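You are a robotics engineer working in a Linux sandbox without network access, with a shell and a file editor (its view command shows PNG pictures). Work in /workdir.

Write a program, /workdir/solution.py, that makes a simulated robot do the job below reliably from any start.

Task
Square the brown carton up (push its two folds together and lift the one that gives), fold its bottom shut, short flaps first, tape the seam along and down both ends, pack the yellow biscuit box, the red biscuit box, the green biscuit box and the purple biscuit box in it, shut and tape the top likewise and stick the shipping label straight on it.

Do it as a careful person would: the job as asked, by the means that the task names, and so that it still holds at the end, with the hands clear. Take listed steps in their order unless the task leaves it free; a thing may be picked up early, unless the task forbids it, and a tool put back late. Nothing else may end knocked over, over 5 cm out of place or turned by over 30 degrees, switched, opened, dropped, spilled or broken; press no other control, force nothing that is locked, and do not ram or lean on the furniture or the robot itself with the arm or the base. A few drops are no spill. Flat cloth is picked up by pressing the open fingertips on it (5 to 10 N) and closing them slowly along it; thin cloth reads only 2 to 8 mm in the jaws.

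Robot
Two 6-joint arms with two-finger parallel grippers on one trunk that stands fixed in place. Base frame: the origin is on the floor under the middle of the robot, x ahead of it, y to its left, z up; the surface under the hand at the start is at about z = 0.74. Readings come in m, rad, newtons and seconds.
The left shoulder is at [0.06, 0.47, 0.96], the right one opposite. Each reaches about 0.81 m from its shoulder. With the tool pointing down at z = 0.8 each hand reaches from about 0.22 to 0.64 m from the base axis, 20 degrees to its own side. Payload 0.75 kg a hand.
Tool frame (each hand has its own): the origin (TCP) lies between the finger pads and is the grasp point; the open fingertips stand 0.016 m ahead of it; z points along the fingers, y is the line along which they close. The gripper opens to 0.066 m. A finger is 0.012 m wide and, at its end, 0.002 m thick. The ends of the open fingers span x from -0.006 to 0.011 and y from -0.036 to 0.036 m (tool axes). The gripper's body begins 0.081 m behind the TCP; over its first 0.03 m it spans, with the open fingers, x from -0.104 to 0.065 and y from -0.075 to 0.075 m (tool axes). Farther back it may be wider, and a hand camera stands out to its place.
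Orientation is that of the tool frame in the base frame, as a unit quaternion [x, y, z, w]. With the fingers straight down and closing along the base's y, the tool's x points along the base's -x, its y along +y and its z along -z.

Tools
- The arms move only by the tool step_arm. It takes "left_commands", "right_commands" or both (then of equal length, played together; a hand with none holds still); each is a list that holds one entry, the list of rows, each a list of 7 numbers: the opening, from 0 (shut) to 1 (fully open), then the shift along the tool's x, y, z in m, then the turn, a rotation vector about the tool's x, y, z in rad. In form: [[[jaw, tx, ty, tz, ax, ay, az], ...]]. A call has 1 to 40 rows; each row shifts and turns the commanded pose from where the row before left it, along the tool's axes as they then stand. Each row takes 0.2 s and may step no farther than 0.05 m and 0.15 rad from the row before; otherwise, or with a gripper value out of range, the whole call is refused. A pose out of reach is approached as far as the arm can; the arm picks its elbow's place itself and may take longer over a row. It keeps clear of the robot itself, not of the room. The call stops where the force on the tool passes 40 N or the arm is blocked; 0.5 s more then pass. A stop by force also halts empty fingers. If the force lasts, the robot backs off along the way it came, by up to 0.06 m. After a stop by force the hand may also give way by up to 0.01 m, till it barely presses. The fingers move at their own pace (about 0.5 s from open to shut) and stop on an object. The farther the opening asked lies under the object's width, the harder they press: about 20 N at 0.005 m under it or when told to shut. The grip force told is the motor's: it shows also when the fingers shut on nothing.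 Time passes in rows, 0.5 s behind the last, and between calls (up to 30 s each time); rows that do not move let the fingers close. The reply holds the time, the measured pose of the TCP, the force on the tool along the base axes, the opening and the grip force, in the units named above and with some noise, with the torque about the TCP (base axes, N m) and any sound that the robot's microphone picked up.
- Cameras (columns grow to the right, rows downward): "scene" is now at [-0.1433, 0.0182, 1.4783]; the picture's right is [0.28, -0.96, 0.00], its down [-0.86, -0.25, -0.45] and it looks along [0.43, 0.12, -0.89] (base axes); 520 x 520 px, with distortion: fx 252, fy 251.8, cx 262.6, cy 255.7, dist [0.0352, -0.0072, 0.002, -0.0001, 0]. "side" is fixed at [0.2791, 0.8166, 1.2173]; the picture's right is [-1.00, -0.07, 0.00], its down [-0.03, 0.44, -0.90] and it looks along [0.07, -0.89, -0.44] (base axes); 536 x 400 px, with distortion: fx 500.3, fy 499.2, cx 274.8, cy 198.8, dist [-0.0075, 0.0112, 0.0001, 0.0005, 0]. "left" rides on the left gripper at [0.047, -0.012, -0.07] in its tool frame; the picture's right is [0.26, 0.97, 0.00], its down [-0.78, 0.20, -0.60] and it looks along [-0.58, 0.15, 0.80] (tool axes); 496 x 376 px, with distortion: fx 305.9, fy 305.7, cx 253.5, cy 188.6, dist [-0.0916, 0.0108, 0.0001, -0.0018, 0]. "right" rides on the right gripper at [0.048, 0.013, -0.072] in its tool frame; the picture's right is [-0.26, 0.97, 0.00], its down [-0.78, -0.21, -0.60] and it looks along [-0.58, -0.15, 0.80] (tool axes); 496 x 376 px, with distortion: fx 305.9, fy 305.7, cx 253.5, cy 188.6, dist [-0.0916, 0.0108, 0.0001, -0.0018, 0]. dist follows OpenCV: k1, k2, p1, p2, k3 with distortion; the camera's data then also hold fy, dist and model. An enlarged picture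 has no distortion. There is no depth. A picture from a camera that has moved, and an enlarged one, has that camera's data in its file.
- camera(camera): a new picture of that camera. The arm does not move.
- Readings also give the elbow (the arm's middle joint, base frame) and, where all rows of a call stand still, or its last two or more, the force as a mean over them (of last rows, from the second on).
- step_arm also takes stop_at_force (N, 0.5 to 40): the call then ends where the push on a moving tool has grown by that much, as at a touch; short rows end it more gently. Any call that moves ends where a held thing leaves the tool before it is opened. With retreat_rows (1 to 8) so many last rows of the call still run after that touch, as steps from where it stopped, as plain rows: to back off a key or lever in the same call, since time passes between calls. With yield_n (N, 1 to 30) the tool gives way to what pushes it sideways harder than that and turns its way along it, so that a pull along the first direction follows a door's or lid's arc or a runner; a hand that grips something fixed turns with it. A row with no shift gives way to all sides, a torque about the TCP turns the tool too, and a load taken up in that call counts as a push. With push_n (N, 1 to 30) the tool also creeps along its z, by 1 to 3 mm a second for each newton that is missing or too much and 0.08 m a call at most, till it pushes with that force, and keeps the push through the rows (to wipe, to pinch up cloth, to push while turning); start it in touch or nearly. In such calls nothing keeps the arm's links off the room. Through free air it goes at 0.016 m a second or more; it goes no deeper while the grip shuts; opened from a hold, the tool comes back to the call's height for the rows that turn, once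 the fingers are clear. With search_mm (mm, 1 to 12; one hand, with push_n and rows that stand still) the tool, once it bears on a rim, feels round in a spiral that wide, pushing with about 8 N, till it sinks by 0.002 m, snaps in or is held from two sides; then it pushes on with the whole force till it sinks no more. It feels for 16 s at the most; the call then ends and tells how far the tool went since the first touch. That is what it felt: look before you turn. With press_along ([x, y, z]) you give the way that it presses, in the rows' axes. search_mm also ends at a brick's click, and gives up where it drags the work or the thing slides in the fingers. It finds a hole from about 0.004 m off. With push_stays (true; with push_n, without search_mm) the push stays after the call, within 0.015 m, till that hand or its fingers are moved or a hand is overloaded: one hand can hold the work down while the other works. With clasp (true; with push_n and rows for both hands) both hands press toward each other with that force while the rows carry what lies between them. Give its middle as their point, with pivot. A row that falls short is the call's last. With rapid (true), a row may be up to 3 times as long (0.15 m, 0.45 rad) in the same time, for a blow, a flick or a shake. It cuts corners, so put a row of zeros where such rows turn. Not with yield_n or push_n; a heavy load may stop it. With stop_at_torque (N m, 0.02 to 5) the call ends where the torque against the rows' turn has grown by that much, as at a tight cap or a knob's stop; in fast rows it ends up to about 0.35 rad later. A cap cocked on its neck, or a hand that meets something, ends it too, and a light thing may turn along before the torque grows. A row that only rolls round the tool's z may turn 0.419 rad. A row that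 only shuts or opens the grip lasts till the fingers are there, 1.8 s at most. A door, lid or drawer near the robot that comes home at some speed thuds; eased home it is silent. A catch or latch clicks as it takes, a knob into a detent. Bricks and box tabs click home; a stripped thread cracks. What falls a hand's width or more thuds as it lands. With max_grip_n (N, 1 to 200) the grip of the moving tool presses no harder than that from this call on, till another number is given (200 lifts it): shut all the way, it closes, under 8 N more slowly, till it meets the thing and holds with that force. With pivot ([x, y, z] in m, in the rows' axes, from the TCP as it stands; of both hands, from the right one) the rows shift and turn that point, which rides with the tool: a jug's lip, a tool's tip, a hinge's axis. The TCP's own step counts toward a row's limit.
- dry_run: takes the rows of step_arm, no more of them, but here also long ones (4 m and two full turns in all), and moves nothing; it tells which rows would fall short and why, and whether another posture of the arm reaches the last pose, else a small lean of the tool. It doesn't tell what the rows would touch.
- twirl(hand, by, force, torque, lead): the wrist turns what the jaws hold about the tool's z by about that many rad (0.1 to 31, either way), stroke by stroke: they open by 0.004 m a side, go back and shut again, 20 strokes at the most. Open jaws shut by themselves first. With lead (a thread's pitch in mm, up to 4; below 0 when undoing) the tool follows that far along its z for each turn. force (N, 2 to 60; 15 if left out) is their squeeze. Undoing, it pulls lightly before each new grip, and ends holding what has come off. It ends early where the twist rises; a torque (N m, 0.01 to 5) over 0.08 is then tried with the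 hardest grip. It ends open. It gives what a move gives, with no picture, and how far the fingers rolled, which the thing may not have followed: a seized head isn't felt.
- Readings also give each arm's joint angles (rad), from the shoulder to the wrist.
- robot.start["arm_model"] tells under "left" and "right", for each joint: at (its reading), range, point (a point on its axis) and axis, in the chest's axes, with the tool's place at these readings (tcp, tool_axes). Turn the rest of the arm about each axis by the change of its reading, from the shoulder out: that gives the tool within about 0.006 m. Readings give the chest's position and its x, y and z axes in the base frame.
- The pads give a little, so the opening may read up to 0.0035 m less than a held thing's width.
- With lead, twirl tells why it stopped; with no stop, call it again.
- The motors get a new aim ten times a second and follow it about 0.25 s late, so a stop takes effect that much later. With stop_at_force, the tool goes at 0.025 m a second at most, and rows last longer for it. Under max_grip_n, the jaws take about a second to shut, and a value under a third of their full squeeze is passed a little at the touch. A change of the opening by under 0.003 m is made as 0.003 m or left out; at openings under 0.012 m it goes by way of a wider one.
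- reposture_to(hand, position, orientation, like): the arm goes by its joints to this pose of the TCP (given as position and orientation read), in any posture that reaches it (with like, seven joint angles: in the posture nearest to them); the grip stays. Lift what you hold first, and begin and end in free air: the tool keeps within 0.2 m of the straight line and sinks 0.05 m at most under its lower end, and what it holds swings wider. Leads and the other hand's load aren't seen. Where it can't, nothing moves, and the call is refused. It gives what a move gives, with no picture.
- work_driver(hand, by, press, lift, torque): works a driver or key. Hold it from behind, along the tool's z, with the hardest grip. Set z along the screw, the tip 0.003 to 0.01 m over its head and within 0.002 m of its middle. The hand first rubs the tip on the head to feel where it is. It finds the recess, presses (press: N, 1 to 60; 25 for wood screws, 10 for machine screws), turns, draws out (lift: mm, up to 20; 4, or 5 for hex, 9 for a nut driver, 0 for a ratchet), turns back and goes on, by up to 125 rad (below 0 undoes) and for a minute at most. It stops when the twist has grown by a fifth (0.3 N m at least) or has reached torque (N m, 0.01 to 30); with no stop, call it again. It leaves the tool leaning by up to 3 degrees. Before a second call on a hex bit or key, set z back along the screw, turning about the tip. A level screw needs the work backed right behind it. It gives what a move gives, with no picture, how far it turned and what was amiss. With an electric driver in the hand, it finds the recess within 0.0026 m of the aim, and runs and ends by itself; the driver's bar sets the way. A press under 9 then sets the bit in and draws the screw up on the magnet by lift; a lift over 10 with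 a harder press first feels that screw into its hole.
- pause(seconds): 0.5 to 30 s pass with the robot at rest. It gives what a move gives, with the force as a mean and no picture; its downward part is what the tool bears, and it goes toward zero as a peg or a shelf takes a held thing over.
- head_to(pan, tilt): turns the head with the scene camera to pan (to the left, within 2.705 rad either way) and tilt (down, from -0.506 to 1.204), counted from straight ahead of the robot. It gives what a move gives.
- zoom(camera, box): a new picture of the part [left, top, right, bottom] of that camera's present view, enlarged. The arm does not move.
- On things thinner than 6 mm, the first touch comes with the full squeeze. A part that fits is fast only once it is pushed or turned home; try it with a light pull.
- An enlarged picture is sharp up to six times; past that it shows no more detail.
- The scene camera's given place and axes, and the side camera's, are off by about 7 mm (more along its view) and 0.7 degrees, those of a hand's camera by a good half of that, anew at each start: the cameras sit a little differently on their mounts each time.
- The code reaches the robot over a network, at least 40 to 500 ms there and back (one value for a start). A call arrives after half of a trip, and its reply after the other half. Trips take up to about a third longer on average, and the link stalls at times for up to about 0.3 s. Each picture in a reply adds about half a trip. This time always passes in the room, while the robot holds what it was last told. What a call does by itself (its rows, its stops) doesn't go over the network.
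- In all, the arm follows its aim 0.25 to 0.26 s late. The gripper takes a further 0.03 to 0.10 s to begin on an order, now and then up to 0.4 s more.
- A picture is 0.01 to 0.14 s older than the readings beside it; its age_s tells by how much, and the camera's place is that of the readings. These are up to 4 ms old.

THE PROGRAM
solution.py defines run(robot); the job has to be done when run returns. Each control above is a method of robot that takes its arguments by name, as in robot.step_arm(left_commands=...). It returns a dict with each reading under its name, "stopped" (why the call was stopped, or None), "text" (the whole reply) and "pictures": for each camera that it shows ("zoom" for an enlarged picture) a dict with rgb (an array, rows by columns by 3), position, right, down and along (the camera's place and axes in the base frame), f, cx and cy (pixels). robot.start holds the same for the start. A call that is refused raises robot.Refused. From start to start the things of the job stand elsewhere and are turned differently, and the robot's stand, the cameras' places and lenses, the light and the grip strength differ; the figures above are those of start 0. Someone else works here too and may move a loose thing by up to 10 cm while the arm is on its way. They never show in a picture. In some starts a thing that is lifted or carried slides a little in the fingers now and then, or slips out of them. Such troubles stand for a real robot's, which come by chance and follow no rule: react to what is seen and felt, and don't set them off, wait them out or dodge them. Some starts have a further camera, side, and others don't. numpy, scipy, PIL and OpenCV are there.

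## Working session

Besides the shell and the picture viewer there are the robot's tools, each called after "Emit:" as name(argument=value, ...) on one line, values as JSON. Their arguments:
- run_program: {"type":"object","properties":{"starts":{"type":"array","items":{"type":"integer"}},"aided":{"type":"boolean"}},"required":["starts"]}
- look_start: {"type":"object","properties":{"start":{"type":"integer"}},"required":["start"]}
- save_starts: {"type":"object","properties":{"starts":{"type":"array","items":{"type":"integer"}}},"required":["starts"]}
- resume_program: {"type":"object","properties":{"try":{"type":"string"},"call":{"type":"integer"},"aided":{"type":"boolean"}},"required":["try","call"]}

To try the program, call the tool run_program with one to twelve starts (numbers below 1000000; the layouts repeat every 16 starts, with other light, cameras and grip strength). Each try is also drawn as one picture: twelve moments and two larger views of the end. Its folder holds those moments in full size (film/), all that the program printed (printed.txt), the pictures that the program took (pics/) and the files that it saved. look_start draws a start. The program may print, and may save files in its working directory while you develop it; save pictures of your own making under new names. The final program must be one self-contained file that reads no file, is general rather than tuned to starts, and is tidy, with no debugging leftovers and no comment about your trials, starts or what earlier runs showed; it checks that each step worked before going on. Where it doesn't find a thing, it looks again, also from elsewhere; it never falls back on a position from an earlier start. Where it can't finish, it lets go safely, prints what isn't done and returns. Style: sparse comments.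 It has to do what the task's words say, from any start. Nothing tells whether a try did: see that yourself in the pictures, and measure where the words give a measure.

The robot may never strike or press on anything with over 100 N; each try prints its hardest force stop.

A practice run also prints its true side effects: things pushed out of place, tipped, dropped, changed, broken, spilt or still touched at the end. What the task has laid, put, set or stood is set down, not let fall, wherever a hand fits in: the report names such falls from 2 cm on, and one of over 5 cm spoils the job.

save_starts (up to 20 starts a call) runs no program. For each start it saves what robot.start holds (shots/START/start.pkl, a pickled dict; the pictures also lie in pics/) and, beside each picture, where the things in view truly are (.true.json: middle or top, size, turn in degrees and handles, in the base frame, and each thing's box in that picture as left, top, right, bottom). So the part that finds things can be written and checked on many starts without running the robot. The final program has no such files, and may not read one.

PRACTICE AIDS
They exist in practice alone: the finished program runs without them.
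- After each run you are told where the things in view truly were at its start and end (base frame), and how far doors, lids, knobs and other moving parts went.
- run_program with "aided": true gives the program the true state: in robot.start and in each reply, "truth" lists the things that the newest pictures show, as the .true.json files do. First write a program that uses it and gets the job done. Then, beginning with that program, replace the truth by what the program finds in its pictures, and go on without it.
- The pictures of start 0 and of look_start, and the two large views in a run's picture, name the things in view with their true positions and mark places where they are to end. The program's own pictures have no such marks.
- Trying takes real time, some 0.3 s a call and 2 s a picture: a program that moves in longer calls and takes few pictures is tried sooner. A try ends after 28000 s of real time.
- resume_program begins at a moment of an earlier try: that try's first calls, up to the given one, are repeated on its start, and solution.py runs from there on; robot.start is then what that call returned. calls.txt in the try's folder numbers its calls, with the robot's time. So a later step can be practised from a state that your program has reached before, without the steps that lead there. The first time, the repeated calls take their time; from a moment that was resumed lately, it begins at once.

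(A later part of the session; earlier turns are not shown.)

Emit:
run_program(starts=[101,98,96,102], aided=true)

```text
start 101: the program ran to its end; ended at 481 s after 303 calls; force stops 0; side effects: none; picture: runs/135_start101/film.png
truly, at the start (base frame, m): brown carton middle [0.33, -0.098, 0.742], turned -90.0 degrees; yellow biscuit box middle [0.515, -0.037, 0.756], turned 2.0 degrees; brown carton inside top [0.29, -0.098, 0.811], turned -90.0 degrees; red biscuit box middle [0.515, -0.121, 0.756], turned -1.0 degrees; green biscuit box middle [0.515, -0.205, 0.756], turned 1.0 degrees; purple biscuit box middle [0.498, -0.303, 0.756], turned 60.0 degrees; shipping label middle [0.433, 0.1, 0.815], turned -90.0 degrees; red tape gun middle [0.383, -0.427, 0.769], turned 0.0 degrees; brown carton back top flap middle [0.41, -0.232, 0.75], turned to 0.0 degrees (shut 90.0, open 0.0); brown carton right wall middle [0.33, -0.265, 0.744], turned to 2.0 degrees (shut 90.0, open 0.0); brown carton back wall middle [0.33, -0.232, 0.75], turned to 178.0 degrees (shut 90.0, open 0.0); brown carton left bottom flap middle [0.254, -0.065, 0.748], turned to 0.0 degrees (shut 90.0, open 0.0); chocolate tart middle [0.283, 0.237, 0.759], turned -90.0 degrees; brown carton left wall middle [0.33, -0.065, 0.748], turned to 2.0 degrees (shut 90.0, open 0.0); label feeder middle [0.471, 0.1, 0.777], turned -90.0 degrees; cashew cookie middle [0.341, 0.237, 0.759], turned 4.0 degrees
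truly, at the end (base frame, m): brown carton middle [0.321, -0.085, 0.742], turned -83.0 degrees; yellow biscuit box middle [0.515, -0.037, 0.756], turned 2.0 degrees; brown carton inside top [0.282, -0.09, 0.811], turned -83.0 degrees; red biscuit box middle [0.515, -0.121, 0.756], turned -1.0 degrees; green biscuit box middle [0.515, -0.205, 0.756], turned 1.0 degrees; purple biscuit box middle [0.498, -0.303, 0.756], turned 60.0 degrees; shipping label middle [0.433, 0.1, 0.815], turned -90.0 degrees; tiffin handle middle [0.32, 0.495, 0.769], turned -90.0 degrees; black thumb nut middle [0.25, 0.463, 0.749], turned -90.0 degrees; red tape gun middle [0.383, -0.427, 0.769], turned 0.0 degrees; cashew cookie middle [0.283, 0.353, 0.759], turned -90.0 degrees; baked pineapple tart middle [0.341, 0.353, 0.759], turned 51.0 degrees; yellow tiffin tier middle [0.295, 0.65, 0.755], turned 0.0 degrees; tiffin carrier base middle [0.44, 0.5, 0.803], turned -90.0 degrees; chocolate tart middle [0.399, 0.353, 0.759], turned 4.0 degrees; baked pineapple tart middle [0.283, 0.295, 0.759], turned 4.0 degrees
truly, parts that move: brown carton back top flap turns from 90 (shut) to 0 (open) degrees: 0 at the start, 0 to 0 on the way, 0 at the end; brown carton right wall turns from 90 (shut) to 0 (open) degrees: 2 at the start, 2 to 11.6 on the way, 2 at the end; brown carton back wall turns from 90 (shut) to 0 (open) degrees: 178 at the start, 168.4 to 178 on the way, 178 at the end; brown carton left bottom flap turns from 90 (shut) to 0 (open) degrees: 0 at the start, 0 to 0 on the way, 0 at the end; brown carton left wall turns from 90 (shut) to 0 (open) degrees: 2 at the start, 2 to 11.7 on the way, 2 at the end; brown carton left top flap turns from 90 (shut) to 0 (open)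 degrees: 0 at the start, 0 to 0 on the way, 0 at the end; brown carton front top flap turns from 90 (shut) to 0 (open) degrees: 0 at the start, 0 to 0.1 on the way, 0.1 at the end; brown carton front bottom flap turns from 90 (shut) to 0 (open) degrees: 0 at the start, 0 to 0.2 on the way, 0.2 at the end
While squaring the carton: the left hand fell short.
While squaring the carton: the left hand fell short.
While squaring the carton: the left hand fell short.

start 98: the program ran to its end; ended at 572 s after 301 calls; force stops 0; side effects: none; picture: runs/135_start98/film.png
truly, at the start (base frame, m): brown carton middle [0.364, -0.065, 0.742], turned -101.0 degrees; yellow biscuit box middle [0.561, -0.026, 0.756], turned -134.0 degrees; brown carton inside top [0.325, -0.057, 0.811], turned -101.0 degrees; red biscuit box middle [0.371, 0.125, 0.756], turned -65.0 degrees; green biscuit box middle [0.526, -0.166, 0.756], turned -2.0 degrees; purple biscuit box middle [0.511, -0.259, 0.756], turned 1.0 degrees; shipping label middle [0.496, 0.124, 0.815], turned -85.0 degrees; brown carton back top flap middle [0.416, -0.213, 0.75], turned to 0.0 degrees (shut 90.0, open 0.0); red tape gun middle [0.392, -0.385, 0.769], turned 0.0 degrees; brown carton back wall middle [0.338, -0.197, 0.75], turned to 178.0 degrees (shut 90.0, open 0.0); brown carton back bottom flap middle [0.259, -0.181, 0.75], turned to 0.0 degrees (shut 90.0, open 0.0); brown carton front top flap middle [0.443, -0.08, 0.742], turned to 0.0 degrees (shut 90.0, open 0.0); brown carton left bottom flap middle [0.296, -0.018, 0.748], turned to 0.0 degrees (shut 90.0, open 0.0); brown carton left top flap middle [0.445, -0.047, 0.748], turned to 0.0 degrees (shut 90.0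, open 0.0); brown carton front bottom flap middle [0.285, -0.049, 0.742], turned to 0.0 degrees (shut 90.0, open 0.0); brown carton left wall middle [0.37, -0.033, 0.748], turned to 2.0 degrees (shut 90.0, open 0.0)
truly, at the end (base frame, m): brown carton middle [0.257, -0.063, 0.854], turned -61.0 degrees; yellow biscuit box middle [0.561, -0.026, 0.756], turned -134.0 degrees; brown carton inside top [0.317, -0.029, 0.894], turned -61.0 degrees; red biscuit box middle [0.384, 0.17, 0.756], turned 180.0 degrees; green biscuit box middle [0.526, -0.166, 0.756], turned -2.0 degrees; purple biscuit box middle [0.511, -0.259, 0.756], turned 1.0 degrees; shipping label middle [0.496, 0.124, 0.815], turned -85.0 degrees; tiffin handle middle [0.32, 0.545, 0.769], turned -90.0 degrees; black thumb nut middle [0.25, 0.513, 0.749], turned -90.0 degrees; cashew cookie middle [0.283, 0.403, 0.759], turned -90.0 degrees; baked pineapple tart middle [0.341, 0.403, 0.759], turned 51.0 degrees; baked pineapple tart middle [0.283, 0.345, 0.759], turned 4.0 degrees; chocolate tart middle [0.399, 0.403, 0.759], turned 4.0 degrees; chocolate tart middle [0.341, 0.345, 0.759], turned -43.0 degrees; red tape gun middle [0.392, -0.385, 0.769], turned 0.0 degrees; tiffin carrier base middle [0.44, 0.55, 0.803], turned -90.0 degrees
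truly, parts that move: brown carton back top flap turns from 90 (shut) to 0 (open) degrees: 0 at the start, 0 to 0.8 on the way, 0.8 at the end; brown carton back wall turns from 90 (shut) to 0 (open) degrees: 178 at the start, 45 to 178 on the way, 92.2 at the end; brown carton back bottom flap turns from 90 (shut) to 0 (open) degrees: 0 at the start, -0.2 to 72.6 on the way, 40.1 at the end; brown carton front top flap turns from 90 (shut) to 0 (open) degrees: 0 at the start, 0 to 1.1 on the way, -0 at the end; brown carton left bottom flap turns from 90 (shut) to 0 (open) degrees: 0 at the start, -1.2 to 142.3 on the way, 88 at the end; brown carton left top flap turns from 90 (shut) to 0 (open) degrees: 0 at the start, 0 to 0 on the way, 0 at the end; brown carton front bottom flap turns from 90 (shut) to 0 (open) degrees: 0 at the start, -2 to 73.9 on the way, 41.4 at the end; brown carton left wall turns from 90 (shut) to 0 (open) degrees: 2 at the start, 2 to 135 on the way, 87.8 at the end

start 96: the program ran to its end; ended at 675 s after 411 calls; force stops 1, the hardest at 52 N; side effects: none; picture: runs/135_start96/film.png
truly, at the start (base frame, m): yellow biscuit box middle [0.527, 0.162, 0.756], turned 110.0 degrees; brown carton inside top [0.212, 0.024, 0.811], turned -102.0 degrees; red biscuit box middle [0.4, 0.151, 0.756], turned 57.0 degrees; green biscuit box middle [0.523, 0.033, 0.756], turned -115.0 degrees; purple biscuit box middle [0.419, -0.078, 0.756], turned 0.0 degrees; shipping label middle [0.362, 0.313, 0.815], turned -91.0 degrees; brown carton back top flap middle [0.302, -0.133, 0.75], turned to 0.0 degrees (shut 90.0, open 0.0); brown carton front top flap middle [0.33, 0.0, 0.742], turned to 0.0 degrees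 (shut 90.0, open 0.0); brown carton left top flap middle [0.332, 0.032, 0.748], turned to 0.0 degrees (shut 90.0, open 0.0); red tape gun middle [0.368, -0.222, 0.769], turned 7.0 degrees; brown carton back wall middle [0.224, -0.116, 0.75], turned to 178.0 degrees (shut 90.0, open 0.0); brown carton left wall middle [0.258, 0.048, 0.748], turned to 2.0 degrees (shut 90.0, open 0.0); label feeder middle [0.4, 0.312, 0.777], turned -91.0 degrees; brown carton back bottom flap middle [0.146, -0.1, 0.75], turned to 0.0 degrees (shut 90.0, open 0.0); brown carton left bottom flap middle [0.183, 0.063, 0.748], turned to 0.0 degrees (shut 90.0, open 0.0); cashew cookie middle [0.349, 0.437, 0.759], turned 51.0 degrees
truly, at the end (base frame, m): brown carton middle [0.307, 0.137, 0.742], turned -84.0 degrees; yellow biscuit box middle [0.527, 0.162, 0.756], turned 110.0 degrees; brown carton inside top [0.268, 0.133, 0.811], turned -84.0 degrees; red biscuit box middle [0.508, 0.25, 0.756], turned 0.0 degrees; green biscuit box middle [0.523, 0.033, 0.756], turned -115.0 degrees; purple biscuit box middle [0.508, -0.081, 0.756], turned 0.0 degrees; shipping label middle [0.362, 0.313, 0.815], turned -91.0 degrees; chocolate tart middle [0.291, 0.495, 0.759], turned -43.0 degrees; baked pineapple tart middle [0.233, 0.495, 0.759], turned 4.0 degrees; baked pineapple tart middle [0.291, 0.553, 0.759], turned 51.0 degrees; cashew cookie middle [0.233, 0.553, 0.759], turned -90.0 degrees; cashew cookie middle [0.291, 0.437, 0.759], turned 4.0 degrees; chocolate tart middle [0.233, 0.437, 0.759], turned -90.0 degrees; chocolate tart middle [0.349, 0.495, 0.759], turned 51.0 degrees; chocolate tart middle [0.349, 0.553, 0.759], turned 4.0 degrees; cashew cookie middle [0.349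, 0.437, 0.759], turned 51.0 degrees
truly, parts that move: brown carton back top flap turns from 90 (shut) to 0 (open) degrees: 0 at the start, 0 to 0.5 on the way, 0.3 at the end; brown carton front top flap turns from 90 (shut) to 0 (open) degrees: 0 at the start, 0 to 0.6 on the way, 0.4 at the end; brown carton left top flap turns from 90 (shut) to 0 (open) degrees: 0 at the start, 0 to 0.3 on the way, 0.2 at the end; brown carton back wall turns from 90 (shut) to 0 (open) degrees: 178 at the start, 127.7 to 178 on the way, 162.2 at the end; brown carton left wall turns from 90 (shut) to 0 (open) degrees: 2 at the start, 2 to 52.3 on the way, 17.8 at the end; brown carton back bottom flap turns from 90 (shut) to 0 (open) degrees: 0 at the start, 0 to 0 on the way, 0 at the end; brown carton left bottom flap turns from 90 (shut) to 0 (open) degrees: 0 at the start, 0 to 0.1 on the way, 0.1 at the end; brown carton front bottom flap turns from 90 (shut) to 0 (open) degrees: 0 at the start, 0 to 0.5 on the way, 0.3 at the end
While squaring the carton: the carton did not open.
While squaring the carton: the carton did not open.
While squaring the carton: stopped in row 3 (left hand): the force on the tool passed its limit at 52 N (the readings are from after the stop); the commanded pose is now the measured one.

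start 102: the program ran to its end; ended at 703 s after 310 calls; force stops 0; side effects: none; picture: runs/135_start102/film.png
truly, at the start (base frame, m): brown carton middle [0.367, -0.024, 0.742], turned -114.0 degrees; yellow biscuit box middle [0.523, 0.175, 0.756], turned 85.0 degrees; brown carton inside top [0.331, -0.008, 0.811], turned -114.0 degrees; red biscuit box middle [0.538, 0.074, 0.756], turned -81.0 degrees; green biscuit box middle [0.541, -0.07, 0.756], turned -31.0 degrees; purple biscuit box middle [0.534, -0.194, 0.756], turned -35.0 degrees; shipping label middle [0.345, 0.192, 0.815], turned -82.0 degrees; label feeder middle [0.382, 0.197, 0.777], turned -82.0 degrees; cashew cookie middle [0.341, 0.337, 0.759], turned 4.0 degrees; cashew cookie middle [0.399, 0.337, 0.759], turned 51.0 degrees; chocolate tart middle [0.283, 0.337, 0.759], turned -90.0 degrees; baked pineapple tart middle [0.457, 0.337, 0.759], turned -43.0 degrees; chocolate tart middle [0.341, 0.395, 0.759], turned -43.0 degrees; chocolate tart middle [0.399, 0.395, 0.759], turned 51.0 degrees; baked pineapple tart middle [0.283, 0.395, 0.759], turned 4.0 degrees; brown carton left bottom flap middle [0.31, 0.037, 0.748], turned to 0.0 degrees (shut 90.0, open 0.0)
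truly, at the end (base frame, m): brown carton middle [0.255, -0.061, 0.854], turned -62.0 degrees; yellow biscuit box middle [0.523, 0.175, 0.756], turned 85.0 degrees; brown carton inside top [0.317, -0.029, 0.894], turned -62.0 degrees; red biscuit box middle [0.538, 0.074, 0.756], turned -81.0 degrees; green biscuit box middle [0.541, -0.07, 0.756], turned -31.0 degrees; purple biscuit box middle [0.534, -0.194, 0.756], turned -35.0 degrees; shipping label middle [0.345, 0.192, 0.815], turned -82.0 degrees; cashew cookie middle [0.283, 0.453, 0.759], turned -90.0 degrees; tiffin handle middle [0.32, 0.595, 0.769], turned -90.0 degrees; baked pineapple tart middle [0.341, 0.453, 0.759], turned 51.0 degrees; black thumb nut middle [0.25, 0.563, 0.749], turned -90.0 degrees; baked pineapple tart middle [0.283, 0.395, 0.759], turned 4.0 degrees; chocolate tart middle [0.341, 0.395, 0.759], turned -43.0 degrees; chocolate tart middle [0.399, 0.453, 0.759], turned 4.0 degrees; chocolate tart middle [0.283, 0.337, 0.759], turned -90.0 degrees; chocolate tart middle [0.399, 0.395, 0.759], turned 51.0 degrees
truly, parts that move: brown carton left bottom flap turns from 90 (shut) to 0 (open) degrees: 0 at the start, 0 to 141.9 on the way, 86 at the end; brown carton left wall turns from 90 (shut) to 0 (open) degrees: 2 at the start, 2 to 135 on the way, 89.7 at the end; brown carton front bottom flap turns from 90 (shut) to 0 (open) degrees: 0 at the start, -1.5 to 74.9 on the way, 42.2 at the end; brown carton left top flap turns from 90 (shut) to 0 (open) degrees: 0 at the start, 0 to 0 on the way, 0 at the end; brown carton front top flap turns from 90 (shut) to 0 (open) degrees: 0 at the start, -0.5 to 1.5 on the way, -0.5 at the end; brown carton back bottom flap turns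 from 90 (shut) to 0 (open) degrees: 0 at the start, -0.7 to 72.7 on the way, 39.9 at the end; brown carton back wall turns from 90 (shut) to 0 (open) degrees: 178 at the start, 45 to 178 on the way, 90.3 at the end; brown carton back top flap turns from 90 (shut) to 0 (open) degrees: 0 at the start, 0 to 1.5 on the way, 1.5 at the end
```

```bash
cd /workdir; for s in 101 98 96 102; do echo "=== $s"; grep -E "^(!!|\?\?)" runs/135_start$s/log.txt | cut -c1-260 | head -5; sed -n '/## step 3/,$p' runs/135_start$s/log.txt | grep -v rated | cut -c1-150 | head -13; done
```

```text
=== 101
?? 143 ["left hand out of reach, approached as far as the arm can: row 1 (row 1: the arm would meet the robot's body; short by 0.006 m and 0.017 rad)"]
!! TROUBLE 143 the left hand fell short ['square_up', 'open_up', 'square', 'square', 'press']
?? 148 ["left hand out of reach, approached as far as the arm can: row 1 (row 1: the arm would meet the robot's body; short by 0.014 m and 0.0 rad)"]
?? 149 ["left hand out of reach, approached as far as the arm can: row 2 (row 2: the arm would meet the robot's body; short by 0.008 m and 0.0 rad)"]
?? 152 ["left hand out of reach, approached as far as the arm can: row 11 (row 11: the arm can't take that pose from this posture; short by 0.017 m and 0.087 rad)"]
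=== 98
!! CRASH SystemError('stop') [('carry_out', 2503), ('job_note', 2621)]
## step 3 folding the bottom try 0 call 238 t=388 real=371
  245 see carton [0.309 -0.0266 0.373 91 0.857 -0.275 -1.29 0.136] 0.78 ?
  253 stop: lag [-2 1 -1] [1 1 -2] o 0.0 0.0 0.308 -0.015 1 th89 
  255 begun: lag [-6 -4 -4] [1 1 -2] o 0.0 0.0 0.310 -0.021 -0 th89 lb33 rb8
  257 bent: lag [-6 -1 -5] [1 1 -2] o 0.0 0.0 0.310 -0.021 -0 th89 lb99 rb8
  261 stop: lag [-1 -1 -1] [1 0 -3] o 0.0 0.0 0.309 -0.028 0 th89 lb50
  263 begun: lag [-1 -2 -1] [-3 4 -3] o 0.0 0.0 0.311 -0.028 1 th88 lb50 rb31
  265 bent: lag [-2 -2 -1] [-4 1 -5] o 0.0 0.0 0.311 -0.028 1 th88 lb50 rb100
  269 short over: lag [-1 8 -10] [1 -6 -8] o 0.0 0.0 0.310 -0.028 1 th88 lb142 rb141
  276 see carton [0.31 -0.0284 0.823 92.3 1.15 81.3 -3.7 80.6] 0.82 ?
  287 pinched: lag [0 2 -3] [0 -2 -1] o 2.2 2.5 0.310 -0.029 0 th88 lb86 rb86
  290 slid: lag [2 3 -4] [2 -1 -1] o 2.2 2.2 0.318 -0.002 20 th88 lb86 rb86
  292 bent: lag [0 3 -10] [-4 0 -11] o 4.0 4.7 0.320 -0.002 19 th87 bb73 fb74 rb94
=== 96
?? 233 ["left hand out of reach, approached as far as the arm can: row 10 (row 10: the arm can't take that pose from this posture; short by 0.015 m and 0.07 rad)"]
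!! TROUBLE 236 the carton did not open ['square_up', 'open_up', 'square', 'square']
!! TROUBLE 323 the carton did not open ['square_up', 'open_up', 'square', 'square']
!! 401 step_arm stopped in row 3 (left hand): the force on the tool passed its limit at 52 N (the readings are from  
!! TROUBLE 401 stopped in row 3 (left hand): the force on the tool passed its limit at 52 N (the readings are from after the  ['square_up', 'open_up', 'square', 'square', 'press']
=== 102
?? 307 ["right hand out of reach, approached as far as the arm can: row 15 (row 15: the arm can't take that pose from this posture; short by 0.016 m and 0.087 rad)"]
!! CRASH SystemError('stop') [('carry_out', 2503), ('job_note', 2621)]
## step 3 folding the bottom try 0 call 245 t=488 real=409
  252 see carton [0.309 -0.0236 1.28 90.7 1.51 -0.401 -4.04 0.00876] 0.80 ?
  260 stop: lag [-1 -0 -2] [-3 5 3] o 0.0 0.0 0.307 -0.016 2 th89 
  262 begun: lag [-7 -6 -5] [-3 5 3] o 0.0 0.0 0.309 -0.019 1 th89 lb27 rb6
  264 bent: lag [-7 -2 -7] [-4 5 3] o 0.0 0.0 0.310 -0.020 1 th89 lb98 rb6
  268 stop: lag [-3 -2 -2] [0 3 -1] o 0.0 0.0 0.309 -0.022 1 th89 lb52
  270 begun: lag [-3 -2 -1] [-9 9 1] o 0.0 0.0 0.312 -0.022 3 th87 lb52 rb25
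  272 bent: lag [-3 -2 -1] [-10 3 -2] o 0.0 0.0 0.312 -0.021 3 th87 lb52 rb107
  276 short over: lag [-1 7 -11] [-2 -9 -8] o 0.0 0.0 0.308 -0.023 2 th87 lb142 rb141
  283 see carton [0.308 -0.0253 1.27 92.7 1.21 82 -4.36 80] 0.84 ?
  294 pinched: lag [-0 -0 3] [-2 1 3] o 2.2 2.2 0.307 -0.025 1 th87 lb85 rb85
  297 slid: lag [0 0 2] [-1 2 3] o 2.2 2.2 0.319 -0.025 19 th88 lb85 rb85
  299 bent: lag [-0 3 -7] [-12 4 -10] o 4.0 4.6 0.324 -0.028 18 th87 bb72 fb75 lb89 
```

```bash
cd /workdir; cat runs/135_start101/log.txt | cut -c1-200 | sed -n '/## step 1/,$p' | head -70
```

```text
## step 1 squaring the carton try 0 call 111 t=145 real=196
  119 see carton [0.331 -0.0978 -0.155 2.85] 0.84 ?
  rated rehearse 0.65 [(0.331 -0.098 -0)]
  rated square 0.65 [(0.331 -0.098 -0) 2 0.03 -0.03 30]
square [(0.331 -0.098 -0) 2 0.03 -0.03 30] cp 119
  127 L 10.6 z8.1 [-0 1 -0] [-2  4  5] R -10.5 z7.5 [1 -1 -1] [1 1 3]
  128 L 10.5 z6.7 [-0 2 -0] [-2  5  5] R -11.3 z5.2 [1 -1 -0] [0 0 2]
  129 L 10.0 z6.3 [-1 2 -1] [-1  3  4] R -11.4 z4.2 [1 -1 -1] [1 0 3]
  130 L 10.1 z5.8 [-1 2 -2] [-2  5  6] R -11.2 z2.6 [1 -1 -1] [1 1 3]
  131 L 9.7 z5.8 [-1 2 -4] [-1  4  5] R -11.4 z1.1 [1 -1 -1] [-1 -1  6]
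  132 L 9.5 z5.4 [-1 3 -3] [-1  5  7] R -11.5 z1.1 [1 -0 -2] [-1 -2 11]
  133 L 9.4 z5.4 [-1 3 -3] [-2  6  7] R -11.5 z1.1 [1 -0 -4] [-5 -3 16]
  134 L 9.3 z5.4 [-1 3 -3] [-2  5  6] R -11.5 z1.0 [1 -0 -5] [-6 -4 21]
  felt [5.41 0.953]
  135 L 12.4 z5.3 [3 -0 0] [-4 11 11] R -11.4 z10.4 [2 -1 -1] [-1  0  3]
  136 L 12.4 z5.4 [3 -0 0] [-4 10 10] R -8.9 z11.0 [-3 1 -2] [-2 -1  3]
  137 L 12.1 z5.4 [3 -0 0] [-4  9  9] R -4.7 z9.4 [-3 -0 -2] [-4 -2  2]
  138 L 12.0 z5.4 [3 0 0] [-3 10  9] R -2.7 z8.7 [-2 1 -1] [-5 -3  2]
  139 L 11.9 z5.4 [3 0 0] [-3  8  8] R 2.8 z8.9 [-2 1 -1] [-5 -3  2]
  140 L 11.7 z5.5 [3 0 -0] [-4  9  9] R 8.6 z9.4 [-1 1 -1] [-5 -3  1]
  141 L 10.6 z5.6 [2 1 -0] [-3 10 10] R 11.8 z10.0 [-2 0 -2] [-4 -6  4]
  142 L 10.1 z5.4 [1 2 -0] [-2 12 10] R 12.1 z21.2 [-2 1 -3] [ 0 -9 -6]
  ahead 6 0.255
?? 143 ["left hand out of reach, approached as far as the arm can: row 1 (row 1: the arm would meet the robot's body; short by 0.006 m and 0.017 rad)"]
  143 L 10.5 z5.3 [0 2 0] [-2 15  9] R 12.7 z25.0 [-2 0 -3] [  1 -11  -5]
!! TROUBLE 143 the left hand fell short ['square_up', 'open_up', 'square', 'square', 'press']
?? 148 ["left hand out of reach, approached as far as the arm can: row 1 (row 1: the arm would meet the robot's body; short by 0.014 m and 0.0 rad)"]
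?? 149 ["left hand out of reach, approached as far as the arm can: row 2 (row 2: the arm would meet the robot's body; short by 0.008 m and 0.0 rad)"]
?? 152 ["left hand out of reach, approached as far as the arm can: row 11 (row 11: the arm can't take that pose from this posture; short by 0.017 m and 0.087 rad)"]
## step 1 squaring the carton try 1 call 155 t=263 real=282
  163 see carton [0.318 -0.0854 3.4 3.19] 0.86 ?
  rated rehearse 0.64 [(0.335 -0.090 0)]
  short [9.79 3.58] [4.62 0.76] 2.15 6.8
  short [5.71 3.38] [0.482 -0.461] 2.15 6.8
  short [0.856 2.2] [-0.767 -1.2] 2.15 6.8
  189 see carton [0.334 -0.0906 -0.25 3.17] 0.84 ?
  rated square 0.60 [(0.334 -0.091 -0) 2 0.03 -0.03 30]
square [(0.334 -0.091 -0) 2 0.03 -0.03 30] cp 195
  204 L 11.6 z7.8 [-1 0 0] [-2  4  4] R -9.4 z7.5 [-1 -3 -1] [1 0 4]
  205 L 11.7 z6.3 [-1 0 0] [-2  4  4] R -9.0 z6.7 [-1 -3 -2] [0 0 3]
  206 L 11.0 z5.6 [-1 1 -1] [-3  6  6] R -9.0 z4.5 [-1 -3 -1] [0 0 3]
  207 L 10.5 z5.6 [-2 2 -2] [-3  7  8] R -8.2 z2.9 [-0 -4 -1] [1 0 3]
  208 L 9.5 z5.8 [-2 2 -4] [-3  7  8] R -8.3 z1.4 [0 -4 -1] [ 0 -1  4]
  209 L 8.8 z5.6 [-2 3 -4] [-5  8 10] R -8.0 z1.2 [-0 -4 -2] [-1 -3  6]
  210 L 8.7 z5.6 [-2 3 -4] [-4  7 10] R -7.9 z1.0 [0 -4 -4] [-3 -3 16]
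  211 L 8.6 z5.6 [-2 3 -4] [-4  7  9] R -7.9 z1.0 [0 -4 -5] [-4 -4 22]
  felt [5.6 1.02]
  212 L 11.5 z5.3 [1 1 0] [-5 12 12] R -7.9 z9.1 [1 -4 -0] [-2 -2  2]
  213 L 11.3 z5.3 [1 1 0] [-4 11 11] R -5.5 z9.6 [-2 -2 -1] [-4 -3  3]
  214 L 11.2 z5.3 [1 1 0] [-4 10 12] R -2.4 z9.2 [-2 -2 -1] [-5 -4  4]
  215 L 11.0 z5.3 [1 1 0] [-4  8 11] R -0.3 z9.6 [-3 -2 -1] [-5 -3  2]
  216 L 10.9 z5.6 [0 1 0] [-4  8 11] R 4.5 z10.1 [-4 -0 -2] [-5 -3  2]
  217 L 10.7 z5.6 [0 1 0] [-3  9 11] R 10.2 z8.4 [-3 -0 -1] [-4 -4  2]
  218 L 10.1 z5.5 [0 2 0] [-3 12 10] R 11.5 z9.1 [-3 1 -1] [-4 -8  1]
  219 L 10.1 z5.7 [-1 2 -0] [-2 11  9] R 12.2 z24.2 [-7 1 -6] [ 0 -9 -5]
  ahead 6 -0.455
?? 220 ["left hand out of reach, approached as far as the arm can: row 2 (row 2: the arm would meet the robot's body; short by 0.003 m and 0.0 rad)"]
  220 L 10.3 z5.6 [-1 2 -0] [-2 18 10] R 13.9 z29.1 [-7 -1 -7] [  0 -15  -5]
!! TROUBLE 220 the left hand fell short ['square_up', 'open_up', 'square', 'square', 'press']
?? 225 ["left hand out of reach, approached as far as the arm can: row 1 (row 1: the arm would meet the robot's body; short by 0.012 m and 0.0 rad)"]
?? 229 ["left hand out of reach, approached as far as the arm can: row 11 (row 11: the arm can't take that pose from this posture; short by 0.012 m and 0.07 rad)"]
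## step 1 squaring the carton try 2 call 232 t=379 real=362
  240 see carton [0.321 -0.0856 6.25 3.16] 0.87 ?
  short [9.66 2.85] [-2.57 1.97] 2.46 6.69
  short [4.69 3.31] [-1.38 0.975] 2.46 6.69
  short [-0.982 1.55] [0.546 -1.43] 2.46 6.69
  264 see carton [0.338 -0.0868 0.254 2.96] 0.83 ?
  rated square 0.60 [(0.338 -0.087 0) 2 0.03 -0.03 30]
square [(0.338 -0.087 0) 2 0.03 -0.03 30] cp 270
  278 L 11.7 z9.6 [-0 0 -2] [-3  5  5] R -9.7 z6.2 [0 -2 -0] [2 0 4]
```

```bash
cd /workdir; cat runs/135_start96/log.txt | cut -c1-170 | sed -n '/## step 1/,$p' | grep -v -E "rated (pick|carry)|near |gripped" | head -120
```

```text
## step 1 squaring the carton try 0 call 111 t=152 real=196
  aside purple right (0.510 -0.080 0)
  aside red left (0.510 0.250 0)
  160 see red [0.508 0.249 -0.325 0] 0.54 err [0 -1] -0
  162 see red [0.508 0.249 -0.29 0] 0.54 err [0 -1] -0
  162 see red [0.508 0.249 -0.272 0] 0.53 err [0 -1] -0
  169 see carton [0.252 0.0154 -11.8 2.61] 0.88 ?
  rated drag 0.99 [(0.252 0.015 -12) (0.335 0.120 0) 0.06 0.03]
  short [3.59 1.22] [6.68 0.873] 1.53 6.12
  short [-0.666 -0.453] [0.862 -0.701] 1.53 6.12
  189 see carton [0.335 0.12 0.0105 2.48] 0.85 ?
  rated square 0.69 [(0.335 0.120 0) 2 0.12 -0.035 27]
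square [(0.335 0.120 0) 2 0.12 -0.035 27] cp 195
  204 L 13.7 z6.4 [1 -2 2] [-2  2  5] R -11.6 z5.9 [1 -0 1] [-1 -2  4]
  205 L 13.6 z6.2 [1 -2 0] [-4  5 12] R -11.3 z4.0 [1 -1 1] [-1 -1  3]
  206 L 13.6 z6.2 [1 -2 -1] [-5  8 18] R -11.9 z2.4 [1 -0 1] [-3 -3  3]
  207 L 13.6 z6.1 [1 -2 -3] [-7 10 21] R -12.2 z1.0 [2 0 1] [-3 -3  2]
  208 L 13.7 z6.1 [1 -2 -3] [-7  9 20] R -11.6 z0.6 [1 -0 -0] [-2 -2  5]
  209 L 13.7 z6.1 [1 -2 -3] [-7  9 19] R -11.5 z0.7 [1 -1 -2] [-4 -5  9]
  210 L 13.8 z6.1 [1 -2 -3] [-7  8 19] R -11.3 z0.7 [1 -1 -3] [-8 -7 12]
  felt [6.14 0.65]
  211 L 14.0 z6.3 [2 -2 -0] [-5  9 19] R -9.5 z11.8 [0 -2 -3] [1 1 3]
  212 L 14.1 z6.3 [2 -2 -0] [-5  9 18] R -10.3 z8.5 [1 2 1] [-5 -6  3]
  213 L 14.1 z6.3 [2 -2 -0] [-5  8 17] R -7.5 z9.0 [0 3 1] [-3 -6  3]
  214 L 14.2 z6.3 [2 -2 -0] [-5  8 18] R -5.0 z7.9 [1 3 2] [-4 -6  2]
  215 L 14.2 z6.3 [2 -2 -0] [-5  7 18] R 0.7 z8.6 [-0 3 2] [-5 -7  2]
  216 L 14.2 z6.3 [2 -2 -0] [-5  7 18] R 7.3 z10.0 [-0 3 1] [-4 -8  3]
  217 L 14.2 z6.3 [2 -2 -0] [-5 13 15] R 13.1 z11.0 [3 -1 -1] [-4 -9  2]
  218 L 12.1 z6.3 [0 -0 -0] [-2 10 13] R 12.3 z16.4 [2 0 2] [ 1 -8 -6]
  ahead 6 0.933
  219 L 11.2 z6.3 [1 1 -0] [-6 22  7] R 12.5 z20.4 [0 0 2] [  0 -18  -6]
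  ahead 7.5 1.44
  220 L 10.8 z6.2 [1 1 -0] [-7 21  7] R 12.7 z31.5 [0 3 3] [  1 -18  -6]
  ahead 13 -0.0952
  221 L 12.0 z6.2 [-1 0 -0] [-1 15  6] R 15.0 z45.8 [-1 5 5] [  1 -14  -5]
  ahead 20 -3.09
  222 30: lag [-2 -5 1] [-1 6 3] o 0.0 65.9 0.325 0.129 3 th2 tilt10 z0.775 
  ahead 30 -9.26
  224 L 8.9 z6.1 [1 3 0] [-1  0  5] R 11.5 z12.8 [-6 1 -3] [ 0 -3  4]
  225 L 9.0 z6.2 [1 3 0] [ 1 -4  5] R 11.4 z10.6 [-4 1 -0] [1 2 3]
  226 L 9.3 z6.2 [1 3 0] [ 2 -4  4] R 34.3 z10.3 [-1 -0 -1] [0 0 4]
  227 L 9.4 z6.1 [1 3 0] [ 0 -2  1] R 34.3 z8.4 [-1 -0 0] [-1 -1 14]
  228 L 28.0 z6.1 [1 4 0] [ 2 -4 -5] R 34.3 z8.4 [-1 -0 0] [-2 -1 15]
  229 L 28.4 z6.1 [1 4 0] [ 2 -4 -5] R 34.5 z8.5 [-1 -1 0] [2 3 6]
  230 L 28.5 z6.2 [1 3 -0] [ 1 -4 -5] R 32.5 z46.6 [0 1 2] [ 0  1 -4]
?? 233 ["left hand out of reach, approached as far as the arm can: row 10 (row 10: the arm can't take that pose from this posture; short by 0.015 m and 0.07 rad)"]
!! TROUBLE 236 the carton did not open ['square_up', 'open_up', 'square', 'square']
## step 1 squaring the carton try 1 call 246 t=440 real=424
  254 see carton [0.328 0.128 3.31 2.58] 0.85 ?
  short [-2.59 -0.641] [-3.19 1.2] 1.58 6.36
  short [-2.51 -0.522] [-2.13 1.51] 1.58 6.36
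  short [0.435 -0.151] [2.66 2.06] 1.58 6.36
  279 see carton [0.319 0.121 0.392 2.43] 0.84 ?
  rated square 0.99 [(0.319 0.121 0) 2 0.12 -0.025 21]
square [(0.319 0.121 0) 2 0.12 -0.025 21] cp 285
  292 L 13.6 z8.0 [-2 -2 -0] [-3  2  5] R -11.7 z7.4 [1 -0 0] [-2 -2  4]
  293 L 13.7 z6.6 [-2 -2 -0] [-2  0  6] R -11.5 z7.3 [1 -0 -1] [0 0 3]
  294 L 13.7 z5.6 [-2 -2 -1] [-2  1  6] R -11.3 z5.5 [1 -1 -1] [0 1 4]
  295 L 13.6 z5.2 [-2 -2 -2] [-4  4 12] R -11.6 z3.6 [1 -0 -0] [0 0 4]
  296 L 13.7 z5.2 [-2 -2 -3] [-7  8 20] R -11.9 z1.2 [1 -0 1] [-1  0  3]
  297 L 13.7 z5.2 [-2 -2 -3] [-7  7 19] R -12.0 z0.7 [1 -0 -0] [-1 -2  5]
  298 L 13.7 z5.0 [-2 -2 -3] [-6  8 18] R -11.9 z0.8 [1 -0 -2] [-2 -3  8]
  299 L 13.8 z5.0 [-2 -2 -5] [-9  9 24] R -11.8 z0.7 [1 -0 -3] [-3 -4 11]
  felt [5.03 0.66]
  300 L 15.8 z5.1 [-2 -4 -0] [-2  4 11] R -11.6 z10.7 [1 -0 -1] [-3 -1  3]
  301 L 15.8 z5.1 [-2 -4 -0] [-2  3 12] R -11.6 z10.4 [0 4 -0] [-5 -6  2]
  302 L 15.8 z5.1 [-2 -4 -0] [-2  3 10] R -9.4 z10.2 [-0 4 -0] [-4 -6  2]
  303 L 15.8 z5.1 [-2 -4 -0] [-2  4 10] R -5.8 z10.3 [-1 4 -0] [-5 -6  3]
  304 L 15.8 z5.1 [-2 -4 -0] [-3  3 10] R -0.2 z9.3 [-1 4 1] [-5 -8  3]
  305 L 15.8 z5.1 [-2 -4 -0] [-3  3 10] R 6.5 z10.3 [-1 4 1] [-4 -7  3]
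  306 L 15.7 z5.0 [-2 -4 0] [-7 11 12] R 17.0 z13.1 [4 -5 -3] [-4 -7  2]
  307 L 15.6 z5.1 [-2 -4 -0] [-7 13 12] R 22.6 z22.8 [5 -10 -4] [ 0  0 -5]
  ahead 6 4.94
  308 L -7.1 z10.9 [1 19 -6] [-1  3  3] R 43.2 z34.1 [17 -30 -13] [ 0  0 -5]
  ahead 7.5 47.9
  309 L -8.4 z12.0 [1 21 -7] [-1  1  4] R 42.7 z45.6 [17 -27 -12] [ 2  1 -5]
  ahead 13 46.3
  ahead 20 34
  311 30: lag [-2 14 -8] [14 -14 -3] o 0.0 65.9 0.316 0.114 3 th2 
  ahead 30 28.3
  313 L 7.9 z5.5 [0 4 -0] [ 1 -4  5] R 16.2 z11.7 [-0 -4 -3] [1 1 3]
  314 L 8.5 z5.3 [0 3 -0] [ 0 -5 -1] R 11.9 z9.4 [-2 0 -1] [2 0 2]
  315 L 9.0 z5.3 [0 3 -0] [ 0 -3  1] R 30.4 z9.3 [-1 4 -0] [-2 -4  4]
  316 L 9.4 z5.2 [0 3 -0] [ 0 -3  0] R 30.9 z9.0 [-1 3 -0] [ 3  4 17]
  317 L 31.7 z7.9 [-3 0 -3] [ 2 -4 -7] R 30.9 z9.0 [-1 3 -0] [ 3  3 17]
  318 L 31.8 z8.0 [-3 0 -3] [ 2 -2 -6] R 31.1 z9.0 [-1 3 -0] [3 4 9]
  319 L 31.8 z8.1 [-3 0 -3] [ 2 -3 -6] R 28.8 z49.7 [-0 5 -1] [ 1  1 -5]
!! TROUBLE 323 the carton did not open ['square_up', 'open_up', 'square', 'square']
## step 1 squaring the carton try 2 call 333 t=566 real=494
  341 see carton [0.317 0.11 3.52 2.63] 0.85 ?
  short [1.4 3.14] [-4.19 5.91] 1.28 6.17
  short [-1.02 -0.975] [-4.44 2.78] 1.28 6.17
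  short [-1.11 -1.44] [-4.51 2.05] 1.28 6.17
  366 see carton [0.32 0.122 1.5 2.52] 0.85 ?
  rated square 0.99 [(0.320 0.122 2) 2 0.12 -0.025 21]
square [(0.320 0.122 2) 2 0.12 -0.025 21] cp 372
  381 L 12.5 z9.1 [-1 -1 -1] [-2  3  6] R -11.1 z4.5 [1 -1 2] [-1 -3  4]
  382 L 13.1 z6.9 [-0 -1 -0] [-2  2  6] R -10.7 z4.0 [1 -1 1] [-2 -1  4]
  383 L 12.8 z5.1 [-0 -1 -0] [-4  3 10] R -10.6 z2.1 [1 -1 1] [-1 -1  3]
  384 L 12.8 z5.0 [-0 -1 -1] [-4  7 15] R -10.4 z0.8 [1 -2 1] [ 0 -1  6]
  385 L 12.8 z4.9 [-0 -1 -3] [-9 13 26] R -10.4 z0.7 [1 -2 -0] [-1 -1  7]
  386 L 12.8 z4.9 [-0 -1 -4] [-10  13  30] R -10.3 z0.7 [1 -2 -2] [-3 -4 11]
  felt [4.85 0.687]
  387 L 13.9 z4.9 [1 -2 -0] [-7  9 20] R -9.1 z6.8 [1 -3 2] [-2 -3  2]
  388 L 14.0 z4.9 [1 -2 -0] [-7 10 17] R -8.8 z5.9 [3 1 3] [-5 -7  2]
  389 L 14.0 z4.9 [1 -2 -0] [-8  8 18] R -6.2 z8.6 [3 1 3] [-3 -6  2]
  390 L 14.0 z4.9 [1 -2 -0] [-7  9 18] R -2.9 z10.1 [2 1 2] [-4 -6  3]
  391 L 14.0 z4.9 [1 -2 -0] [-6  8 17] R 2.9 z8.3 [2 1 3] [-5 -7  2]
  392 L 14.0 z4.9 [1 -2 -0] [-6  8 17] R 8.2 z8.5 [1 2 3] [-4 -7  2]
  393 L 14.0 z4.8 [1 -2 0] [-11  17  22] R 13.3 z10.1 [2 -1 2] [ -5 -10   3]
  394 L 11.1 z5.2 [-2 1 -0] [-4 10 13] R 10.9 z12.0 [5 2 7] [ 4 -4 -7]
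  ahead 6 0.43
  395 L 11.1 z5.2 [-3 1 -0] [-3 20  6] R 11.5 z16.4 [3 2 6] [ -1 -20  -5]
  ahead 7.5 0.599
  396 L 11.0 z5.3 [-3 1 -0] [-4 18  8] R 13.1 z27.3 [3 2 7] [  1 -17  -6]
  ahead 13 0.372
  397 L 11.5 z5.2 [-4 0 -0] [ 0 12  5] R 16.2 z40.8 [4 4 10] [  1 -13  -7]
  ahead 20 -0.85
  398 30: lag [-2 -2 1] [4 3 7] o 0.0 65.9 0.310 0.125 4 th28 
  ahead 30 -1.88
```

```bash
cd /workdir; cat src/room.py
```

```text
@cache
def grid(lo, hi, step=0.012):
    axes = [np.linspace(a, b, 2 + int((b - a) / step)) for a, b in zip(lo, hi)]
    P = np.stack(np.meshgrid(*axes), -1).reshape(-1, 3)
    return P[(np.isclose(P, lo) | np.isclose(P, hi)).sum(1) >= 1]


def finger_corners(s):
    """Cross-section of the +y finger, shut, at s behind its tip."""
    t = min(s, 0.065)
    return [(x, y, TIP - s) for x in (-0.003 - 0.34 * t, 0.01 + 0.29 * t) for y in (0.087 * t, 0.0015 + 0.36 * t)]


FINGER = np.array([p for s in np.arange(0, 0.091, 0.009) for p in finger_corners(s)])
BODY = np.vstack([grid(*b) for b in (((-0.018, -0.075, -0.101), (0.018, 0.075, -0.076)),
                                     ((0.035, -0.027, -0.097), (0.063, 0.027, -0.072)),
                                     ((-0.112, -0.025, -0.134), (-0.03, 0.025, -0.091)),
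                                     ((-0.035, -0.03, -0.23), (0.035, 0.03, -0.101)))])


def hand_points(T, jaw):
    side = FINGER + [0, 0.033 * jaw, 0]
    return at(T, np.vstack([BODY, side, side * [1, -1, 1]]))


class Block:
    """A cuboid or drum: its middle as a frame, its size and its colour."""

    def __init__(self, T, size, colour=None, drum=False):
        self.T, self.half, self.colour, self.drum = T, np.array(size) / 2, colour, drum

    @cached_property
    def bounds(self):
        reach = np.abs(self.T[:3, :3]) @ self.half
        return (self.T[:3, 3] - reach).tolist(), (self.T[:3, 3] + reach).tolist()

    def meets(self, lo, hi):
        return all(a < d and c < b for a, b, c, d in zip(lo, hi, *self.bounds))

    def gap(self, P):
        P = at(inv(self.T), P)
        d = np.column_stack([np.hypot(P[:, 0], P[:, 1]), np.abs(P[:, 2])]) - self.half[1:] if self.drum else np.abs(P) - self.half
        return float((np.linalg.norm(np.maximum(d, 0), axis=1) + np.minimum(d.max(1), 0)).min())

    def points(self):
        return at(self.T, grid(tuple(-self.half), tuple(self.half), 0.02))

    def hit(self, eye, rays):
        """How far each ray goes to meet it, and the normal there."""
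        o, d = at(inv(self.T), eye) / self.half, rays @ self.T[:3, :3] / self.half + 1e-9
        near, far = (-np.sign(d) - o) / d, (np.sign(d) - o) / d
        if self.drum:
            a, b = (d[:, :2] ** 2).sum(1), d[:, :2] @ o[:2]
            root = np.sqrt(np.maximum(b * b - a * (o[:2] @ o[:2] - 1), 0))
            near[:, :2], far[:, :2] = ((-b - root) / a)[:, None], ((-b + root) / a)[:, None]
        t = near.max(1)
        return np.where((t > 0) & (t < far.min(1)), t, np.inf), self.T[:3, :3].T[near.argmax(1)]

    def edges(self, eye, step):
        """Points along its edges in units of its half size, and the edges' directions."""
        def spread(length):
            n = int(length / step) + 1
            return (np.arange(n) + 0.5) * 2 / n - 1

        lines, corners = [], [(a, b) for a in (-1, 1) for b in (-1, 1)]
        if self.drum:
            o = at(inv(self.T), eye)[:2] / self.half[:2]
            sides = np.arctan2(o[1], o[0]) + np.array([-1, 1]) * np.arccos(1 / max(1, np.hypot(*o)))
            corners = list(zip(np.cos(sides), np.sin(sides)))
            lines = [([cos(a), sin(a), z], [-sin(a), cos(a), 0]) for a in 180 * spread(6.3 * self.half[0]) for z in (-1, 1)]
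        for k in (2,) if self.drum else range(3):
            lines += [(np.insert(np.array(c, float), k, t), np.eye(3)[k]) for c in corners for t in spread(2 * self.half[k])]
        return np.array(lines).swapaxes(0, 1)


DECK = Block(frame(None, [-0.13, 0, 0.787]), [0.6, 1.3, 0.092])
HAND = [Block(frame(None, p), size) for p, size in (([0.003, 0, -0.03], [0.04, 0.09, 0.092]),
                                                    ([0, 0, -0.089], [0.036, 0.15, 0.025]),
                                                    ([0.045, 0, -0.085], [0.036, 0.054, 0.025]),
                                                    ([-0.07, 0, -0.113], [0.084, 0.05, 0.043]),
                                                    ([0, 0, -0.17], [0.07, 0.06, 0.13]))]


def forearm(hand, q):
    T = pose_for(hand, np.r_[q[:4], 0, 0])
    return Block(T @ frame(None, [0, 0, -WRIST - FORE / 2]), [0.06, 0.06, FORE])


def gap(P, blocks, table=True, most=0.045):
    lo, hi = (P.min(0) - most).tolist(), (P.max(0) + most).tolist()
    return min([most] + [lo[2] + most - TABLE] * table + [b.gap(P) for b in blocks if b.meets(lo, hi)])


def sweep(hand, a, b):
    """Postures from a to b, each within one row of the last; only the wrist's pitch moves while it is straight."""
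    stops = [a, b]
    if a[4] * b[4] < 0:
        middle = a + (b - a) * np.clip(a[4] / (a[4] - b[4]), 0.3, 0.7)
        stops[1:1] = [np.r_[middle[:4], 0.3 * np.sign(q[4]), middle[5]] for q in (a, b)]
    way = []
    for a, b in zip(stops, stops[1:]):
        poses = [pose_for(hand, q) for q in np.linspace(a, b, 9)]
        n = 8 * max(max(np.linalg.norm(B[:3, 3] - A[:3, 3]) / 0.038, np.linalg.norm(rotvec(A[:3, :3].T @ B[:3, :3])) / 0.125)
                    for A, B in zip(poses, poses[1:]))
        way += list(np.linspace(a, b, 2 + int(max(n, np.abs(b - a).max() / 0.18)))[1:])
    return way


def free_way(hand, start, end, shape, blocks, spare=0.03):
    """Postures from start to end that keep the hand clear of the blocks, as far as its two ends allow."""
    def clearance(q):
        return gap(at(pose_for(hand, q), shape), blocks)

    def exits(q):
        T = pose_for(hand, q)
        out = np.sign(SHOULDER[hand][1]) * Y
        ways = [[q]]
        for d in (0.07 * Z, -0.07 * T[:3, 2], 0.14 * Z, 0.1 * Z + 0.12 * out, 0.22 * Z + 0.1 * out):
            way = [q]
            for P in between(T, shifted(T, d), 0.035):
                way.append(joints_for(hand, P, way[-1]))
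                if slack(way[-1]) < 0.02 or np.abs(way[-1] - way[-2]).max() > 0.5:
                    break
            else:
                ways.append(way)
        aloft = postures(hand, frame(aim(-Z, Y), [0.27, 0.33 * out[1], 1.05]))[0][:3]
        ways += [w + sweep(hand, w[-1], np.r_[aloft, w[-1][3:]]) for w in ways[:4]]
        return [(w, min(map(clearance, w))) for w in ways]

    enough = min(spare, clearance(start) - 0.002, clearance(end) - 0.002)
    pairs = sorted(((a, b) for a in exits(start) for b in exits(end)), key=lambda p: len(p[0][0]) + len(p[1][0]))
    best = (-1.0, None)
    for (a, gap_a), (b, gap_b) in pairs:
        if min(gap_a, gap_b) > best[0]:
            middle = sweep(hand, a[-1], b[-1])
            gaps = [clearance(q) for q in middle]
            inner = min(gaps[3:-3], default=spare) - spare + enough
            best = max(best, (min(gap_a, gap_b, inner, *gaps), a[1:] + middle + b[-2::-1]), key=lambda r: r[0])
            if best[0] >= enough:
                break
    return best[1]


class Rehearsal(Rig):
    """Goes through moves in thought, and rates them 1 if they leave enough room, else less."""

    def __init__(self, rig, floor):
        self.reply, self.keep_awake = rig.reply, rig.keep_awake
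        self.keep_awake()
        self.room, self.load, self.arms = dict(rig.room), dict(rig.load), copy.deepcopy(rig.arms)
        self.rating, self.floor = 1.0, floor
        self.in_the_way, self.swept = set(), [np.zeros((0, 3))]

    def rate(self, value, what):
        self.rating = min(self.rating, value)
        if self.rating <= self.floor:
            raise Failed(f"no room: {what}")

    def clear(self, P, what, spare, deck):
        self.swept.append(P[P[:, 2] < TABLE + 0.05])
        lo, hi = (P.min(0) - 0.02).tolist(), (P.max(0) + 0.02).tolist()
        for name, block in self.room.items():
            if name != "carton" and (deck or name != "deck") and block.meets(lo, hi):
                rating = block.gap(P) / (deck if name == "deck" else spare)
                if name not in BISCUITS:
                    self.rate(rating, f"{what} and {name}")
                elif rating < 0.7:
                    self.in_the_way.add(name)

    def fits(self, block):
        flat_lying = block.half[2] < 0.01
        self.clear(block.points(), "carton", 0.008, 0 if flat_lying else 0.014)

    def play(self, steps, pushes):
        rows = list(zip(*steps.values()))
        for poses in rows:
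            for hand, T in zip(steps, poses):
                arm = self.arms[hand]
                change = np.abs(T - arm.goal)
                if max(change[:, 3].max() / 0.01, change.max() / 0.08) > (1e-4 if poses is rows[-1] else 1):
                    q = joints_for(hand, T, arm.q)
                    if slack(q) < 0 or np.abs(q - arm.q).max() > 0.7:
                        raise Failed(f"the {hand} hand cannot reach {np.round(T[:3, 3], 2)}")
                    self.rate(min(slack(q) / 0.05, (abs(q[4]) - 0.08) / 0.08), f"{hand} joints")
                    arm.goal, arm.q = T, q
                    self.inspect(hand)

    def inspect(self, hand):
        arm = self.arms[hand]
        body, loads = at(arm.goal, BODY), [at(arm.goal, block.points()) for block in self.load[hand]]
        self.clear(hand_points(arm.goal, arm.jaw), f"{hand} hand", 0.012, 0.02 - 0.006 * (arm.goal[2, 3] < 0.85))
        self.rate((body[:, 2].min() - TABLE) / 0.015, f"{hand} hand and table")
        for P in loads:
            self.clear(P, f"{hand} load", 0.012, 0.02)
        if np.linalg.norm(arm.goal[:3, 3] - self.goal(OTHER[hand])[:3, 3]) < 0.4:
            self.rate(gap(np.vstack([body, *loads]), self.blocks(OTHER[hand])[1:], False, 0.012) / 0.01, "the two arms")

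    def travel(self, hand, end):
        self.arms[hand].rebase(pose_for(hand, end), end)
        self.inspect(hand)

    def pose(self, hand):
        return self.arms[hand].goal

    def listen(self):
        return "rip"

    def pause(self, seconds):
        pass

    def feel(self, *hands):
        self.move(**{h: shifted(self.goal(h), -0.006 * Z) for h in hands})

    def check_grip(self, hand, what, least, most):
        pass
```

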